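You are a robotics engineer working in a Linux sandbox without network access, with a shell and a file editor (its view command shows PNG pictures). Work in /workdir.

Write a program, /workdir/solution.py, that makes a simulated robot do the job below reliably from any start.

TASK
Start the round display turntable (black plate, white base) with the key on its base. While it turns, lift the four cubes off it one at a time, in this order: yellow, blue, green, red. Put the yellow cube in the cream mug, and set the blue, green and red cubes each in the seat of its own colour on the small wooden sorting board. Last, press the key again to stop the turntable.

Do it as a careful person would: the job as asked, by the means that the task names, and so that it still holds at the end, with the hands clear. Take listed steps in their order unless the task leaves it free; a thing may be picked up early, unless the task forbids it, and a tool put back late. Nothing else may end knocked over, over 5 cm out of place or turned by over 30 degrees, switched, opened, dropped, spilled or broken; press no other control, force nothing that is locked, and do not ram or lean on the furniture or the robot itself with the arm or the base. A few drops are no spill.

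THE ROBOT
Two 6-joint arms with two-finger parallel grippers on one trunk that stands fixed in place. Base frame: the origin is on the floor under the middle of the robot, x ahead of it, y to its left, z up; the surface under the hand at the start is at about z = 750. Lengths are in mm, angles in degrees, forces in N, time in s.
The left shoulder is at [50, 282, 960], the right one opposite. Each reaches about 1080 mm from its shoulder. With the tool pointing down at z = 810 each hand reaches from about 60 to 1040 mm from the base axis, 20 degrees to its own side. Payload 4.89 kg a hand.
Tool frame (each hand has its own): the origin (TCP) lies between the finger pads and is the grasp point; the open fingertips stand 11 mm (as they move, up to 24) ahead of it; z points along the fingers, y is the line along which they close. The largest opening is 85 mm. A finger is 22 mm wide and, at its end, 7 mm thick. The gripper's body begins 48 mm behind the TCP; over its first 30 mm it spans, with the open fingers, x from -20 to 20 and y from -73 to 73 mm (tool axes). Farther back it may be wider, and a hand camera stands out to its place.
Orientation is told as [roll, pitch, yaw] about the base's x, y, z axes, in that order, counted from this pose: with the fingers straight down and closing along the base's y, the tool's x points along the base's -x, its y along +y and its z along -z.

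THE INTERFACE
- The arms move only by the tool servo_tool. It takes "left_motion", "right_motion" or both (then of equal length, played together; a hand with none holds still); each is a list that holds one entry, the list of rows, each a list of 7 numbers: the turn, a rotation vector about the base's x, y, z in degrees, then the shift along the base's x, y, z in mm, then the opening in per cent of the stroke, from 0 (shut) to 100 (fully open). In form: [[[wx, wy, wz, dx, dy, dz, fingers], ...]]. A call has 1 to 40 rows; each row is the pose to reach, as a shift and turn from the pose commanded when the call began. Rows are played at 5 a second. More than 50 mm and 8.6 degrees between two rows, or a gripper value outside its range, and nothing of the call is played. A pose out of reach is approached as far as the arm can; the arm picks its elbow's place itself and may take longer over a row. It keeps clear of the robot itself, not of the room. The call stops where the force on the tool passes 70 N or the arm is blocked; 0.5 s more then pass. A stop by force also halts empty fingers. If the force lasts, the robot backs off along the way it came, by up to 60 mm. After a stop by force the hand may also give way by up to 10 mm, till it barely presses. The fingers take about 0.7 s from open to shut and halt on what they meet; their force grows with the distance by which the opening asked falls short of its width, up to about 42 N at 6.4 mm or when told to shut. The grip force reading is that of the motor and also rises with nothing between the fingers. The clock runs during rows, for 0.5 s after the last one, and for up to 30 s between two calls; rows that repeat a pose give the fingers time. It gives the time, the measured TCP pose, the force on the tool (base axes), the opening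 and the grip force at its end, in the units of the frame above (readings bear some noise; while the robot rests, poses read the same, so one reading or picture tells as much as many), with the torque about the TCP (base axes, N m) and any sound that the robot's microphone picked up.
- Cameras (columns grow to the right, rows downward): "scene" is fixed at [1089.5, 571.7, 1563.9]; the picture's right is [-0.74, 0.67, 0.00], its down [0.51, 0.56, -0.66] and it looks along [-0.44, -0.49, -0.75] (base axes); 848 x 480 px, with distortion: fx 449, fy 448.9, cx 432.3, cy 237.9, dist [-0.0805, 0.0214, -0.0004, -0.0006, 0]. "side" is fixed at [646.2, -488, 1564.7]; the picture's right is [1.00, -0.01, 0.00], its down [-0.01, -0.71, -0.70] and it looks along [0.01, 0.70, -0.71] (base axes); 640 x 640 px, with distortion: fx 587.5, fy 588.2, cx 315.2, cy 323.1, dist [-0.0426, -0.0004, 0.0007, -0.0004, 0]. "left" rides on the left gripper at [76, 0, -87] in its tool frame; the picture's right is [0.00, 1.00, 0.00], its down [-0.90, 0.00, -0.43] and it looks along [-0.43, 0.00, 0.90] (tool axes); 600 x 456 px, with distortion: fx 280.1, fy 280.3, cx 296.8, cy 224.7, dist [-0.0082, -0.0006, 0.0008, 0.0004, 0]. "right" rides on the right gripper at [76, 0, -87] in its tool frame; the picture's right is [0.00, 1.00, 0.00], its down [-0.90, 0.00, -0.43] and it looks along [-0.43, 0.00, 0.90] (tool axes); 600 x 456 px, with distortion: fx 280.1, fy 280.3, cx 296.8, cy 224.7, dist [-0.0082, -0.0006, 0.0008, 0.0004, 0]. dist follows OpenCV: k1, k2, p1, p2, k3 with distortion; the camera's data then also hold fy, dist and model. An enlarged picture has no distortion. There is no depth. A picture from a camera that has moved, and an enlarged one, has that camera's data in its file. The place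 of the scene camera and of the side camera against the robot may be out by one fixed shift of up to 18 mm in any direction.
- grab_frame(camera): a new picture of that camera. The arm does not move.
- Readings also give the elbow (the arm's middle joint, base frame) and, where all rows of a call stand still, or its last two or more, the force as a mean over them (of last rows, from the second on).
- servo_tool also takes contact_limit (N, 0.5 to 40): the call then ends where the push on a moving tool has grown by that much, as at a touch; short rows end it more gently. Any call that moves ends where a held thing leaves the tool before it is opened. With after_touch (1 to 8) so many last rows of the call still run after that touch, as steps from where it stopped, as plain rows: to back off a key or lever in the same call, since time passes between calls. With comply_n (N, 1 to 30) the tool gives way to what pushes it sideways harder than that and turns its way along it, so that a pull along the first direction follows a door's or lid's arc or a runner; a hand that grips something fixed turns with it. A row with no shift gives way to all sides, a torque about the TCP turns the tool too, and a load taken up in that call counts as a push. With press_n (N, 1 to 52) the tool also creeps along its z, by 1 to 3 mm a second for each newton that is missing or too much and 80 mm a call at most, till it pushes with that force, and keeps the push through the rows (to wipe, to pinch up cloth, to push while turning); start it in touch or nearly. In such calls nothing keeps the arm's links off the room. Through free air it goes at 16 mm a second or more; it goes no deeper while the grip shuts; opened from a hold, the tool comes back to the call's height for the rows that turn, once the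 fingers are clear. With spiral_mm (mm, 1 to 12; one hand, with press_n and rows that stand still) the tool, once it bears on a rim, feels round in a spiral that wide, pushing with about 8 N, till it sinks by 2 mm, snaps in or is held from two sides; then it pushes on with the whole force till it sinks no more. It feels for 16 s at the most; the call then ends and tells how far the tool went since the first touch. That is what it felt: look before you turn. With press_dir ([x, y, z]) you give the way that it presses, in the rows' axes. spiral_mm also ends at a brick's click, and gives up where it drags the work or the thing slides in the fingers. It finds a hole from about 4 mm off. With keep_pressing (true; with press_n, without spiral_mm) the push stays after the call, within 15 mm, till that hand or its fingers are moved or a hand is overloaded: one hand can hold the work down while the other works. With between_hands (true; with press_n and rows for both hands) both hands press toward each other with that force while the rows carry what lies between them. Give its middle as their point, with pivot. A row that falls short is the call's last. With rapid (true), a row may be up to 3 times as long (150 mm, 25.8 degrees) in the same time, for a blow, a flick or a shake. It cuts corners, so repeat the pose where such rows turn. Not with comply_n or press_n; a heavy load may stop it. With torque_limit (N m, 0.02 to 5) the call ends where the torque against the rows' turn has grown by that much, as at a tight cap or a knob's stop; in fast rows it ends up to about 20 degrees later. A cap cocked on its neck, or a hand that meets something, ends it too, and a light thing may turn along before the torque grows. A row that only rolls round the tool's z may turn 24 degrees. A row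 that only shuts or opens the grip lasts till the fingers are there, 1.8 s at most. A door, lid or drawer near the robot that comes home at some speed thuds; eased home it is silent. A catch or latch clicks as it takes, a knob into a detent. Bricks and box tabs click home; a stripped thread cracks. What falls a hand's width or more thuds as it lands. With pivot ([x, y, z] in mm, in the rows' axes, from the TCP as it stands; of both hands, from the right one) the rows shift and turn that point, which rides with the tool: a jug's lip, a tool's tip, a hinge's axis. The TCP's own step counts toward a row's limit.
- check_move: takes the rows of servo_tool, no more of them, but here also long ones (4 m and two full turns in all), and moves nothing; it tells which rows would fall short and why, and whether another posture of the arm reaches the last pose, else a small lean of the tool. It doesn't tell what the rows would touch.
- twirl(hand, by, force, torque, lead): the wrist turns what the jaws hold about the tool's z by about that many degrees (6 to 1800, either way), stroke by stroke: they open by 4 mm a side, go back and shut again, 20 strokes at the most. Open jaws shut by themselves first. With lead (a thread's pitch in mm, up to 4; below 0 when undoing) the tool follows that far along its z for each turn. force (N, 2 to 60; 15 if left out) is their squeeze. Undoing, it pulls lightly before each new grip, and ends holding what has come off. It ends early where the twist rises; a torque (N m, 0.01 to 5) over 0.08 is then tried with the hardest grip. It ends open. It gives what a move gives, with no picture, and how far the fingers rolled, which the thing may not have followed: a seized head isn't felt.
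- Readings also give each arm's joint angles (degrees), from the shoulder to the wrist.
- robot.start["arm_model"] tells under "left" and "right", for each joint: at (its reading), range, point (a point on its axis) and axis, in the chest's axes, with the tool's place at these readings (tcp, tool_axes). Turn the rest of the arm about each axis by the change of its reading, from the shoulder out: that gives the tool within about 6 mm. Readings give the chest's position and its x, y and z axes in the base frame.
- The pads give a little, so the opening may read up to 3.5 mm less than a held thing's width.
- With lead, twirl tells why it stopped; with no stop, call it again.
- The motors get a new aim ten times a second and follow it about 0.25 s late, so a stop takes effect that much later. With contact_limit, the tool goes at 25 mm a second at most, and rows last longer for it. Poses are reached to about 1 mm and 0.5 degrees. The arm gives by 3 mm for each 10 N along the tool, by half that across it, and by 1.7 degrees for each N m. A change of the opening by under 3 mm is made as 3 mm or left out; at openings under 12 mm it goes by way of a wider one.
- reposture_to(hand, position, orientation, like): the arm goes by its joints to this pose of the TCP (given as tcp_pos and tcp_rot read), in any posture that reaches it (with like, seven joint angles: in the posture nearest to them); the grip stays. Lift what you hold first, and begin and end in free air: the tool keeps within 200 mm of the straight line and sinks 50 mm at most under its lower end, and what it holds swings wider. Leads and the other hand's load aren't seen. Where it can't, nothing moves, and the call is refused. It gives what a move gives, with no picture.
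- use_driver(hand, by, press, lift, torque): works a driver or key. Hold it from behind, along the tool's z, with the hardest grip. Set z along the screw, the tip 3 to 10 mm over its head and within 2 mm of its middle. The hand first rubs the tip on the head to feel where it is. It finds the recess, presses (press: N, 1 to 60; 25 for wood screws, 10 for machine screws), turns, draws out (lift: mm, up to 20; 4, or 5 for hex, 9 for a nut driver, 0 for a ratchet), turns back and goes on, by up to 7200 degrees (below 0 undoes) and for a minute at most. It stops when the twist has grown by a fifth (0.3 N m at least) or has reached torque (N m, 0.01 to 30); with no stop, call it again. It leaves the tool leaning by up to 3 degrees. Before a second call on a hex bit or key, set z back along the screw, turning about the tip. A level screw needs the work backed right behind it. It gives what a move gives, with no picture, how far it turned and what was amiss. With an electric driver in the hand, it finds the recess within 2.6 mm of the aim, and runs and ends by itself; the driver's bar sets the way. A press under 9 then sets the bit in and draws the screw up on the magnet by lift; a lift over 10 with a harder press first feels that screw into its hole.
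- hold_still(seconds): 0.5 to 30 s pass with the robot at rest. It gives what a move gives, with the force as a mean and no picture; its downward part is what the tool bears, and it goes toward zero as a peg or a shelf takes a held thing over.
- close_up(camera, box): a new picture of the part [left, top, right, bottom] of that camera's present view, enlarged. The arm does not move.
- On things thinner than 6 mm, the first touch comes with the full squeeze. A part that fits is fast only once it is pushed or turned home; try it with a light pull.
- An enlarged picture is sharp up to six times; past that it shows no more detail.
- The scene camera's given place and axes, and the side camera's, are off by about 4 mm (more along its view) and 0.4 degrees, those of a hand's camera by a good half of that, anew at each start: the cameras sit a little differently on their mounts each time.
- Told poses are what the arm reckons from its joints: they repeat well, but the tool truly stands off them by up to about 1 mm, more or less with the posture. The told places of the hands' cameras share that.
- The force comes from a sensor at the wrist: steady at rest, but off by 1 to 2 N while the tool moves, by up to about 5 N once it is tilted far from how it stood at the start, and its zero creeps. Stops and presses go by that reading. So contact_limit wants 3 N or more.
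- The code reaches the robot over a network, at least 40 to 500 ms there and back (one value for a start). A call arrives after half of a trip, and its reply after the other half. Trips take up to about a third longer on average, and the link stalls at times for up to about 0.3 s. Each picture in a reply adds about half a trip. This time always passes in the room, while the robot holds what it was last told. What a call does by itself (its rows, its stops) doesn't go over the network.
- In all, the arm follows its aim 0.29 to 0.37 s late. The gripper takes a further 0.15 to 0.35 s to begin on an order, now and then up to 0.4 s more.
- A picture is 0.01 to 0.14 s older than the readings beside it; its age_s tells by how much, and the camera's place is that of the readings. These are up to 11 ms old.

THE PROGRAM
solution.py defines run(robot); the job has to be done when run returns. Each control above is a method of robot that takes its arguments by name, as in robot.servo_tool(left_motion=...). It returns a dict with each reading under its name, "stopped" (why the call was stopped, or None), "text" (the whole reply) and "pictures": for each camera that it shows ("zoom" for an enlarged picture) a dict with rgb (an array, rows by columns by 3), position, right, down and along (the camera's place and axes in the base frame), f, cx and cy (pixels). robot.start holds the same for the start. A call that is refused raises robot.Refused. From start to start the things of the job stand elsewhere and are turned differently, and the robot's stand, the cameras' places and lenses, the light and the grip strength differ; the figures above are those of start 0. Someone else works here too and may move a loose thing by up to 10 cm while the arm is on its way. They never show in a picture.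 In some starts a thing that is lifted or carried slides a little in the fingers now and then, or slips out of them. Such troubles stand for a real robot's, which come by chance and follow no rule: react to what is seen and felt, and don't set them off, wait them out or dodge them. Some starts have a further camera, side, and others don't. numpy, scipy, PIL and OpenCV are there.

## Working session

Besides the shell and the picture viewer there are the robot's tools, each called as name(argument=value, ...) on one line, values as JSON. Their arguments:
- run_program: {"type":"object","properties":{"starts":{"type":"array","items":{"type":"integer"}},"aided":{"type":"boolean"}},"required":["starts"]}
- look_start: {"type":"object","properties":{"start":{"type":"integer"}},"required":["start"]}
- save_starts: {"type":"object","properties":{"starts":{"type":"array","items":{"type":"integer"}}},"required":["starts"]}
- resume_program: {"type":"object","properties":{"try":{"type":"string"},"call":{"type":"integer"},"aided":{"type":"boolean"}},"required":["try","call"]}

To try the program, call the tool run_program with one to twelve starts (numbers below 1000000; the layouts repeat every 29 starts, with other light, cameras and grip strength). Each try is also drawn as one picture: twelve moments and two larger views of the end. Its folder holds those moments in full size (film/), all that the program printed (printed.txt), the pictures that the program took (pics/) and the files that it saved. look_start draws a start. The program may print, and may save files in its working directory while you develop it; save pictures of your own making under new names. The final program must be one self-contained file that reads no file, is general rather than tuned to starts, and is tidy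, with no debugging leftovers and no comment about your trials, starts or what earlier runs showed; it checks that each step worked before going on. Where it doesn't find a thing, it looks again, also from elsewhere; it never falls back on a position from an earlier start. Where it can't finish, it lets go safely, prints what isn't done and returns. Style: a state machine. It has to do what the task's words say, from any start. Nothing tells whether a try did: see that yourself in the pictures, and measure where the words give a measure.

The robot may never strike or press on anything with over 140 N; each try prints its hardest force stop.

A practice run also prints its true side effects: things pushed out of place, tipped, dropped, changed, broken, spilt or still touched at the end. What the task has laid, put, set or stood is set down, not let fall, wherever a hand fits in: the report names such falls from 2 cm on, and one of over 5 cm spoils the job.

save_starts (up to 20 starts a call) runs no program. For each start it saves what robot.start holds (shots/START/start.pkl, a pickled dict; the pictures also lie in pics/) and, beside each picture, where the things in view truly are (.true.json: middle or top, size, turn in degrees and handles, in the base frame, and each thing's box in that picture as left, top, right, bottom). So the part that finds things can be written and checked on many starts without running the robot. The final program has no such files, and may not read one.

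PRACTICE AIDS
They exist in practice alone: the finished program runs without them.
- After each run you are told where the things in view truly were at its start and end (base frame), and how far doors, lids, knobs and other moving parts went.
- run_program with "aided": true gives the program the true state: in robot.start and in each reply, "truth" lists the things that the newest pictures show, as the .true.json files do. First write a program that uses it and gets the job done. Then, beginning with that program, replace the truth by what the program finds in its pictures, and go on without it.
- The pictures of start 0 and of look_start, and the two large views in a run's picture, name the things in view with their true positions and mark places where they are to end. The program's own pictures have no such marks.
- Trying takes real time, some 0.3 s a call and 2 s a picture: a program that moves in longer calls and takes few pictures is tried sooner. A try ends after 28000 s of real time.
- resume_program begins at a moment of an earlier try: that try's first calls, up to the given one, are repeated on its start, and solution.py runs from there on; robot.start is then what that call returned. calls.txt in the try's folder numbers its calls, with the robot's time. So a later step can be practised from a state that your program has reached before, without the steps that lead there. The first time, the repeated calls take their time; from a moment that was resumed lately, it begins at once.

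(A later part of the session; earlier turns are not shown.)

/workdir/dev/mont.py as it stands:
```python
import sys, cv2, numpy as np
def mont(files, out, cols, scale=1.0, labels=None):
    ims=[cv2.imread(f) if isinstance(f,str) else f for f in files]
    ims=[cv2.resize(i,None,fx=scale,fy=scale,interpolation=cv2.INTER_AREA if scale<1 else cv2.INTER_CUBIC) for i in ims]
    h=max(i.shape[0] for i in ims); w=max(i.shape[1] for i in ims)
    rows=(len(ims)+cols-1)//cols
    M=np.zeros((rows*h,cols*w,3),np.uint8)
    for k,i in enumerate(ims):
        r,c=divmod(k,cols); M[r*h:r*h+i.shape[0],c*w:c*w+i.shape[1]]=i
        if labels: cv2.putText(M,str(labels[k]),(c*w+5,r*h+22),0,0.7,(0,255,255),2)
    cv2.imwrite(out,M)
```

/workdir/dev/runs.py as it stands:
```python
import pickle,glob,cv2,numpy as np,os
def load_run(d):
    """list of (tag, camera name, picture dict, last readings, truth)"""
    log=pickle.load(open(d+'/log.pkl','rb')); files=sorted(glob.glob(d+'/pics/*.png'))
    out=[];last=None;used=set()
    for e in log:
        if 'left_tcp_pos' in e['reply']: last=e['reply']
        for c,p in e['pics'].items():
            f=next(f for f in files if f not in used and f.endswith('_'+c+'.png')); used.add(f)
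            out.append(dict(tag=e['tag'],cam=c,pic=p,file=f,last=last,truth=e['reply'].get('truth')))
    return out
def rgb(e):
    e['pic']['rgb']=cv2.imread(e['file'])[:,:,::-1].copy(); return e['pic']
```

run_program(starts=[0,2,7,11,19,26])

```text
start 0: the program ran to its end; ended at 314 s after 152 calls; force stops 0; side effects: none; picture: runs/012_start0/film.png
truly, at the start (base frame, mm): turntable key middle [767.0, 196.0, 772.0], slid to -0.0 (shut 0.0, open 2.0); cube middle [835.0, 128.0, 892.0], turned -135.0 degrees; cocoa mug top [992.0, 248.0, 757.0], turned -145.0 degrees; cube middle [835.0, 128.0, 862.0], turned -135.0 degrees; blue seat of the sorting board top [612.0, -52.0, 756.0], turned -135.0 degrees; cube middle [835.0, 128.0, 832.0], turned -135.0 degrees; green seat of the sorting board top [651.0, -13.0, 756.0], turned -135.0 degrees; cube middle [835.0, 128.0, 802.0], turned -135.0 degrees; red seat of the sorting board top [690.0, 26.0, 756.0], turned -135.0 degrees; sorting board middle [651.0, -13.0, 758.0], turned -135.0 degrees
truly, at the end (base frame, mm): turntable key middle [767.0, 196.0, 772.0], slid to -0.0 (shut 0.0, open 2.0); cube middle [998.0, 254.0, 772.0], turned -20.0 degrees; cube middle [613.0, -52.0, 771.0], turned -40.0 degrees; blue seat of the sorting board top [612.0, -52.0, 756.0], turned -135.0 degrees; cube middle [652.0, -13.0, 771.0], turned 45.0 degrees; green seat of the sorting board top [651.0, -13.0, 756.0], turned -135.0 degrees; cube middle [690.0, 25.0, 771.0], turned 45.0 degrees; red seat of the sorting board top [690.0, 26.0, 756.0], turned -135.0 degrees
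truly, parts that move: turntable key slides from 0 (shut) to 2 (open) mm: -0 at the start, -0 to -0 on the way, -0 at the end; turntable plate turns from 0 (shut) to 360 (open) degrees: -0 at the start, -0 to 6380.4 on the way, 6380.4 at the end; read key slides from 0 (shut) to 2 (open) mm: -0 at the start, -0 to -0 on the way, -0 at the end
PLAN {'blue': ('travel', 0.89), 'green': ('travel', 0.06), 'yellow': ('travel', 0.31)}
PLACE: INJECTED drop at [976.3, 215.1, 936.7]
The yellow cube has slipped out of the fingers.
The yellow cube is not seen in the mug.
The yellow cube is in the mug.
PLACE: INJECTED drop at [622.5, -89.6, 858.9]
The blue cube has slipped out of the fingers.
The blue cube is not seen in the blue seat.
The blue cube is in the blue seat.
PLACE: INJECTED drop at [768.9, 60.8, 879.7]
The green cube has slipped out of the fingers.
The green cube is not seen in the green seat.
The green cube is in the green seat.
The red cube is in the red seat.
The job is done.

start 2: the program ran to its end; ended at 376 s after 165 calls; force stops 0; side effects: none; picture: runs/012_start2/film.png
truly, at the start (base frame, mm): turntable key middle [622.0, 156.0, 772.0], slid to -0.0 (shut 0.0, open 2.0); cube middle [690.0, 88.0, 892.0], turned -135.0 degrees; cocoa mug top [959.0, 78.0, 757.0], turned -125.0 degrees; cube middle [690.0, 88.0, 862.0], turned -135.0 degrees; blue seat of the sorting board top [467.0, -93.0, 756.0], turned -135.0 degrees; cube middle [690.0, 88.0, 832.0], turned -135.0 degrees; green seat of the sorting board top [506.0, -54.0, 756.0], turned -135.0 degrees; cube middle [690.0, 88.0, 802.0], turned -135.0 degrees; red seat of the sorting board top [545.0, -15.0, 756.0], turned -135.0 degrees; sorting board middle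 [506.0, -54.0, 758.0], turned -135.0 degrees; turntable plate middle [690.0, 88.0, 784.0], turned to 0.0 degrees (shut 0.0, open 360.0); display turntable middle [679.0, 99.0, 765.0], turned -135.0 degrees
truly, at the end (base frame, mm): turntable key middle [622.0, 156.0, 772.0], slid to -0.0 (shut 0.0, open 2.0); cube middle [966.0, 71.0, 772.0], turned -114.0 degrees; cocoa mug top [959.0, 78.0, 757.0], turned -125.0 degrees; cube middle [467.0, -92.0, 771.0], turned 143.0 degrees; blue seat of the sorting board top [467.0, -93.0, 756.0], turned -135.0 degrees; cube middle [506.0, -54.0, 771.0], turned -135.0 degrees; green seat of the sorting board top [506.0, -54.0, 756.0], turned -135.0 degrees; cube middle [544.0, -15.0, 771.0], turned -45.0 degrees; red seat of the sorting board top [545.0, -15.0, 756.0], turned -135.0 degrees
truly, parts that move: turntable key slides from 0 (shut) to 2 (open) mm: -0 at the start, -0 to -0 on the way, -0 at the end; turntable plate turns from 0 (shut) to 360 (open) degrees: 0 at the start, 0 to 7801 on the way, 7801 at the end; read key slides from 0 (shut) to 2 (open) mm: -0 at the start, -0 to -0 on the way, -0 at the end
PLAN {'blue': ('travel', 0.14), 'green': ('travel', 0.93), 'yellow': ('travel', 0.01)}
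PLACE: INJECTED drop at [781.0, 83.3, 940.9]
The yellow cube has slipped out of the fingers.
The yellow cube is not seen in the mug.
The yellow cube is in the mug.
PLACE: INJECTED drop at [594.0, -8.9, 909.0]
The blue cube has slipped out of the fingers.
The blue cube is not seen in the blue seat.
The blue cube is in the blue seat.
PLACE: INJECTED drop at [536.8, -67.6, 859.3]
The green cube has slipped out of the fingers.
The green cube is not seen in the green seat.
The green cube is in the green seat.
The red cube is in the red seat.
The job is done.

start 7: the program ran to its end; ended at 262 s after 127 calls; force stops 0; side effects: spare blue cube was dropped, not set down; picture: runs/012_start7/film.png
truly, at the start (base frame, mm): turntable key middle [757.0, 21.0, 772.0], slid to -0.0 (shut 0.0, open 2.0); cube middle [825.0, -47.0, 892.0], turned -135.0 degrees; cube middle [825.0, -47.0, 862.0], turned -135.0 degrees; blue seat of the sorting board top [602.0, -228.0, 756.0], turned -135.0 degrees; cube middle [825.0, -47.0, 832.0], turned -135.0 degrees; green seat of the sorting board top [641.0, -189.0, 756.0], turned -135.0 degrees; cube middle [825.0, -47.0, 802.0], turned -135.0 degrees; red seat of the sorting board top [680.0, -150.0, 756.0], turned -135.0 degrees; sorting board middle [641.0, -189.0, 758.0], turned -135.0 degrees; mug middle [972.0, 180.0, 797.0], turned 70.0 degrees
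truly, at the end (base frame, mm): turntable key middle [757.0, 21.0, 772.0], slid to -0.0 (shut 0.0, open 2.0); cube middle [959.0, 158.0, 778.0], turned -11.0 degrees; cube middle [602.0, -228.0, 771.0], turned 104.0 degrees; blue seat of the sorting board top [603.0, -228.0, 756.0], turned -135.0 degrees; cube middle [641.0, -190.0, 771.0], turned 45.0 degrees; green seat of the sorting board top [641.0, -189.0, 756.0], turned -135.0 degrees; cube middle [680.0, -150.0, 771.0], turned 45.0 degrees; red seat of the sorting board top [680.0, -150.0, 756.0], turned -135.0 degrees
truly, parts that move: turntable key slides from 0 (shut) to 2 (open) mm: -0 at the start, -0 to -0 on the way, -0 at the end; turntable plate turns from 0 (shut) to 360 (open) degrees: -0 at the start, -0 to 5169.7 on the way, 5169.7 at the end; read key slides from 0 (shut) to 2 (open) mm: -0 at the start, -0 to -0 on the way, -0 at the end
PLAN {'blue': ('travel', 0.67), 'green': ('lift', 0.1), 'yellow': ('lower', 0.13)}
PLACE: the fingers are empty
The yellow cube has slipped out of the fingers.
The yellow cube is in the mug.
PLACE: INJECTED drop at [609.8, -257.3, 883.9]
The blue cube has slipped out of the fingers.
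The blue cube is not seen in the blue seat.
The blue cube is in the blue seat.
PICK: INJECTED drop at [825.7, -47.6, 882.9]
The green cube is in the green seat.
The red cube is in the red seat.
The job is done.

start 11: the program ran to its end; ended at 314 s after 146 calls; force stops 0; side effects: none; picture: runs/012_start11/film.png
truly, at the start (base frame, mm): turntable key middle [815.0, 173.0, 772.0], slid to -0.0 (shut 0.0, open 2.0); cube middle [883.0, 105.0, 892.0], turned -135.0 degrees; cocoa mug top [1013.0, 194.0, 757.0], turned 29.0 degrees; cube middle [883.0, 105.0, 862.0], turned -135.0 degrees; blue seat of the sorting board top [660.0, -75.0, 756.0], turned -135.0 degrees; cube middle [883.0, 105.0, 832.0], turned -135.0 degrees; green seat of the sorting board top [699.0, -36.0, 756.0], turned -135.0 degrees; cube middle [883.0, 105.0, 802.0], turned -135.0 degrees; red seat of the sorting board top [738.0, 3.0, 756.0], turned -135.0 degrees; sorting board middle [699.0, -36.0, 758.0], turned -135.0 degrees
truly, at the end (base frame, mm): turntable key middle [815.0, 173.0, 772.0], slid to -0.0 (shut 0.0, open 2.0); cube middle [1021.0, 192.0, 772.0], turned 167.0 degrees; cocoa mug top [1013.0, 194.0, 757.0], turned 29.0 degrees; cube middle [662.0, -73.0, 771.0], turned 45.0 degrees; blue seat of the sorting board top [663.0, -73.0, 756.0], turned -135.0 degrees; cube middle [701.0, -34.0, 771.0], turned -136.0 degrees; green seat of the sorting board top [701.0, -34.0, 756.0], turned -135.0 degrees; cube middle [740.0, 5.0, 771.0], turned 45.0 degrees; red seat of the sorting board top [740.0, 5.0, 756.0], turned -135.0 degrees; turntable plate middle [883.0, 105.0, 784.0], turned to 6427.3 degrees (shut 0.0, open 360.0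); display turntable middle [872.0, 117.0, 765.0], turned -135.0 degrees; mug middle [1029.0, 203.0, 797.0], turned 29.0 degrees; sorting board middle [701.0, -34.0, 758.0], turned -135.0 degrees; read key middle [1251.0, 320.0, 776.0], slid to -0.0 (shut 0.0, open 2.0)
truly, parts that move: turntable key slides from 0 (shut) to 2 (open) mm: -0 at the start, -0 to -0 on the way, -0 at the end; turntable plate turns from 0 (shut) to 360 (open) degrees: 0 at the start, 0 to 6427.3 on the way, 6427.3 at the end; read key slides from 0 (shut) to 2 (open) mm: -0 at the start, -0 to -0 on the way, -0 at the end
PLAN {'blue': ('lower', 0.56), 'green': ('travel', 0.17), 'yellow': ('lift', 0.54)}
PICK: INJECTED drop at [875.1, 103.4, 944.1]
The yellow cube is in the mug.
PLACE: the fingers are empty
The blue cube has slipped out of the fingers.
CHECK: stopped in row 3 (left hand): the held thing left the tool; the commanded pose is now the measured one
The blue cube is not seen in the blue seat.
The blue cube is in the blue seat.
PLACE: INJECTED drop at [799.2, 23.2, 878.8]
The green cube has slipped out of the fingers.
The green cube is not seen in the green seat.
The green cube is in the green seat.
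The red cube is in the red seat.
The job is done.

start 19: the program ran to its end; ended at 286 s after 140 calls; force stops 0; side effects: none; picture: runs/012_start19/film.png
truly, at the start (base frame, mm): turntable key middle [580.0, 9.0, 772.0], slid to -0.0 (shut 0.0, open 2.0); cube middle [648.0, -59.0, 892.0], turned -135.0 degrees; cocoa mug top [841.0, 15.0, 757.0], turned -126.0 degrees; cube middle [648.0, -59.0, 862.0], turned -135.0 degrees; blue seat of the sorting board top [425.0, -240.0, 756.0], turned -135.0 degrees; cube middle [648.0, -59.0, 832.0], turned -135.0 degrees; green seat of the sorting board top [464.0, -201.0, 756.0], turned -135.0 degrees; cube middle [648.0, -59.0, 802.0], turned -135.0 degrees; red seat of the sorting board top [503.0, -162.0, 756.0], turned -135.0 degrees; barrel plug middle [730.0, -331.0, 755.0], turned 63.0 degrees; bauble middle [974.0, -412.0, 1032.0], turned -105.0 degrees; ferrite bead middle [785.0, -353.0, 756.0], turned 65.0 degrees; bauble middle [1029.0, -405.0, 1188.0], turned -112.0 degrees; wooden reindeer middle [938.0, -663.0, 936.0], turned -135.0 degrees; fairy light middle [864.0, -576.0, 752.0]; sorting board middle [464.0, -201.0, 758.0], turned -135.0 degrees
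truly, at the end (base frame, mm): turntable key middle [580.0, 9.0, 772.0], slid to -0.0 (shut 0.0, open 2.0); cube middle [849.0, 21.0, 772.0], turned -159.0 degrees; cocoa mug top [841.0, 15.0, 757.0], turned -126.0 degrees; cube middle [425.0, -240.0, 771.0], turned -135.0 degrees; blue seat of the sorting board top [425.0, -240.0, 756.0], turned -135.0 degrees; cube middle [465.0, -201.0, 771.0], turned 45.0 degrees; green seat of the sorting board top [464.0, -201.0, 756.0], turned -135.0 degrees; cube middle [503.0, -162.0, 771.0], turned 138.0 degrees; red seat of the sorting board top [503.0, -162.0, 756.0], turned -135.0 degrees
truly, parts that move: turntable key slides from 0 (shut) to 2 (open) mm: -0 at the start, -0 to -0 on the way, -0 at the end; turntable plate turns from 0 (shut) to 360 (open) degrees: 0 at the start, 0 to 5632.5 on the way, 5632.5 at the end; read key slides from 0 (shut) to 2 (open) mm: -0 at the start, -0 to -0 on the way, -0 at the end
PLAN {'blue': ('travel', 0.96), 'yellow': ('over', 0.21), 'red': ('over', 0.51)}
PLACE: INJECTED drop at [841.4, 15.9, 896.0]
The yellow cube has slipped out of the fingers.
The yellow cube is in the mug.
PLACE: INJECTED drop at [439.8, -220.1, 859.1]
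The blue cube has slipped out of the fingers.
The blue cube is not seen in the blue seat.
PICK: the blue cube is not seen where it was expected
PICK: the blue cube is not seen where it was expected
PICK: the blue cube is not seen where it was expected
PICK: the blue cube is not seen where it was expected
PICK: the blue cube is not seen where it was expected
The blue cube is in the blue seat.
The green cube is in the green seat.
PLACE: INJECTED drop at [502.5, -162.7, 827.8]
The red cube has slipped out of the fingers.
The red cube is in the red seat.
The job is done.

start 26: the program ran to its end; ended at 289 s after 129 calls; force stops 0; side effects: none; picture: runs/012_start26/film.png
truly, at the start (base frame, mm): turntable key middle [645.0, 133.0, 772.0], slid to -0.0 (shut 0.0, open 2.0); cube middle [713.0, 65.0, 892.0], turned -135.0 degrees; cocoa mug top [904.0, 106.0, 757.0], turned 73.0 degrees; cube middle [713.0, 65.0, 862.0], turned -135.0 degrees; blue seat of the sorting board top [490.0, -115.0, 756.0], turned -135.0 degrees; cube middle [713.0, 65.0, 832.0], turned -135.0 degrees; green seat of the sorting board top [529.0, -76.0, 756.0], turned -135.0 degrees; cube middle [713.0, 65.0, 802.0], turned -135.0 degrees; red seat of the sorting board top [568.0, -37.0, 756.0], turned -135.0 degrees; sorting board middle [529.0, -76.0, 758.0], turned -135.0 degrees; barrel plug middle [765.0, -366.0, 755.0], turned 63.0 degrees; turntable plate middle [713.0, 65.0, 784.0], turned to 0.0 degrees (shut 0.0, open 360.0); display turntable middle [701.0, 77.0, 765.0], turned -135.0 degrees; ferrite bead middle [820.0, -388.0, 756.0], turned 65.0 degrees; bauble middle [1009.0, -448.0, 1032.0], turned -105.0 degrees
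truly, at the end (base frame, mm): turntable key middle [645.0, 133.0, 772.0], slid to -0.0 (shut 0.0, open 2.0); cube middle [901.0, 99.0, 772.0], turned -120.0 degrees; cube middle [490.0, -115.0, 771.0], turned 130.0 degrees; blue seat of the sorting board top [490.0, -115.0, 756.0], turned -135.0 degrees; cube middle [530.0, -75.0, 771.0], turned -42.0 degrees; green seat of the sorting board top [529.0, -76.0, 756.0], turned -135.0 degrees; cube middle [567.0, -37.0, 771.0], turned 45.0 degrees; red seat of the sorting board top [568.0, -37.0, 756.0], turned -135.0 degrees
truly, parts that move: turntable key slides from 0 (shut) to 2 (open) mm: -0 at the start, -0 to -0 on the way, -0 at the end; turntable plate turns from 0 (shut) to 360 (open) degrees: 0 at the start, 0 to 5711.2 on the way, 5711.2 at the end; read key slides from 0 (shut) to 2 (open) mm: -0 at the start, -0 to -0 on the way, -0 at the end
PLAN {'yellow': ('lift', 0.63), 'blue': ('over', 0.3), 'green': ('lower', 0.35)}
PICK: INJECTED drop at [711.1, 64.8, 943.7]
The yellow cube is in the mug.
PLACE: INJECTED drop at [490.5, -115.1, 827.6]
The blue cube has slipped out of the fingers.
The blue cube is not seen in the blue seat.
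The blue cube is in the blue seat.
PLACE: the fingers are empty
The green cube has slipped out of the fingers.
CHECK: stopped in row 3 (left hand): the held thing left the tool; the commanded pose is now the measured one
The green cube is in the green seat.
The red cube is in the red seat.
The job is done.
```

```bash
cd /workdir/dev; grep -A1 ":blue" ../runs/012_start7/trace.txt | grep -v "^--" | cut -c1-170 | sed -n 10,70p; python -c "
from mont import mont
from runs import load_run
f=[e['file'] for e in load_run('/workdir/runs/012_start7') if 'blue' in e['tag']][1:]
g=[e['file'] for e in load_run('/workdir/runs/012_start19') if 'blue' in e['tag']][1:]
print(len(f),len(g)); f=f[:6]+g[2:5]+g[-3:]
mont(f,'/tmp/m.png',4,0.75,[x[-22:] for x in f])"
```

```text
40 servo_tool pick/take:blue 93.0 left [821.9, -47.8, 913.3] [-0.2, -5.9, -0.7] F [-0.1, 0.4, -0.4] gap 30.0  []
41 servo_tool place:blue 97.5 left [609.8, -257.3, 883.9] [0.3, -5.8, -45.2] F [0.0, 0.5, 0.8] gap 0.0 INJECTED drop at [609.8, -257.3, 883.9] []
        > held ([-0.1, 0.0, 21.8], 6.0)
42 servo_tool check:blue 98.8 left [604.0, -250.3, 825.8] [-0.3, -0.1, -45.2] F [0.2, 0.3, 0.6] gap 0.0  []
        > blue cube ([609.8, -257.3, 765.0], 0.0, 0.0)
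43 grab_frame check:blue
44 servo_tool check:blue 100.7 left [586.0, -231.4, 891.8] [-0.3, -0.2, -45.2] F [-0.2, 0.3, -0.2] gap 0.0  []
45 grab_frame check:blue
46 servo_tool search:blue 102.7 left [588.9, -231.0, 1008.2] [0.3, -8.8, -50.9] F [-0.1, 0.5, 0.3] gap 0.0  []
47 servo_tool search:blue 105.2 left [588.7, -231.2, 1008.2] [0.0, -8.9, -50.9] F [-0.2, 0.7, 0.5] gap 84.8  []
48 grab_frame search:blue
49 servo_tool pick/park:blue 111.9 left [329.7, 559.4, 1149.8] [-0.2, 0.0, -0.1] F [-0.1, 0.0, 0.1] gap 84.8  []
        > blue cube ([701.8, -252.8, 765.0], -18.6, 0.89)
50 servo_tool pick:blue 116.2 right [702.4, -252.3, 861.5] [0.0, -4.9, -18.7] F [0.0, -0.3, -0.3] gap 85.2  []
51 hold_still pick:blue 117.3 right [703.1, -252.8, 861.2] [0.0, -4.9, -18.7] F [-0.3, -0.3, -0.3] gap 85.2  []
52 grab_frame pick:blue
53 hold_still pick:blue 118.7 right [703.1, -252.8, 861.2] [0.0, -4.9, -18.7] F [-0.7, -0.3, -0.4] gap 85.2  []
54 servo_tool pick/take:blue 120.8 right [702.2, -252.1, 825.5] [0.3, -0.1, -18.2] F [0.2, 0.2, 0.3] gap 55.2  []
        > blue cube ([702.3, -252.1, 765.0], 71.6, 0.99)
55 servo_tool pick/take/feel:blue 122.2 right [702.3, -252.3, 812.0] [0.3, -0.1, -18.2] F [-0.6, 0.7, 0.5] gap 55.2  []
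56 servo_tool pick/take:blue 127.2 right [702.9, -251.9, 815.3] [-0.2, 0.0, -18.4] F [-0.5, 0.1, -0.9] gap 30.0  []
57 servo_tool place:blue 130.2 right [606.5, -231.3, 885.0] [0.2, -4.8, 44.8] F [-0.5, -0.5, 0.5] gap 30.0  []
        > held ([0.0, 0.0, 21.0], 0.0)
58 grab_frame place:blue
59 servo_tool place/put_in_seat:blue 132.8 right [601.6, -229.3, 827.9] [0.0, 0.1, 44.7] F [-0.1, 0.0, -0.4] gap 30.0  []
        > blue seat ([602.3, -228.0, 756.0], 45.0, 1.0)
60 servo_tool place/put_in_seat/feel:blue 136.2 right [601.3, -228.8, 791.8] [0.0, 0.1, 44.7] F [-0.4, 0.6, 0.8] gap 30.0 stopped in row 14 (right hand): the force on the
61 servo_tool place/put_in_seat:blue 138.1 right [601.3, -228.8, 791.8] [0.0, 0.1, 44.7] F [-0.3, 0.3, 0.3] gap 42.8  []
        > blue cube ([601.3, -228.8, 765.0], 0.0, 0.0)
62 servo_tool place/put_in_seat:blue 139.7 right [601.0, -228.9, 826.8] [0.0, 0.1, 44.7] F [-0.8, 0.8, -0.9] gap 42.8  []
63 servo_tool check:blue 140.8 right [599.2, -231.6, 849.2] [0.0, -5.0, 44.9] F [0.2, -0.2, -0.7] gap 42.8  []
64 grab_frame check:blue
65 servo_tool pick:green 144.3 right [841.6, -41.6, 904.2] [0.1, -0.1, 20.3] F [0.2, 0.1, -0.2] gap 42.8  []
6 16
```

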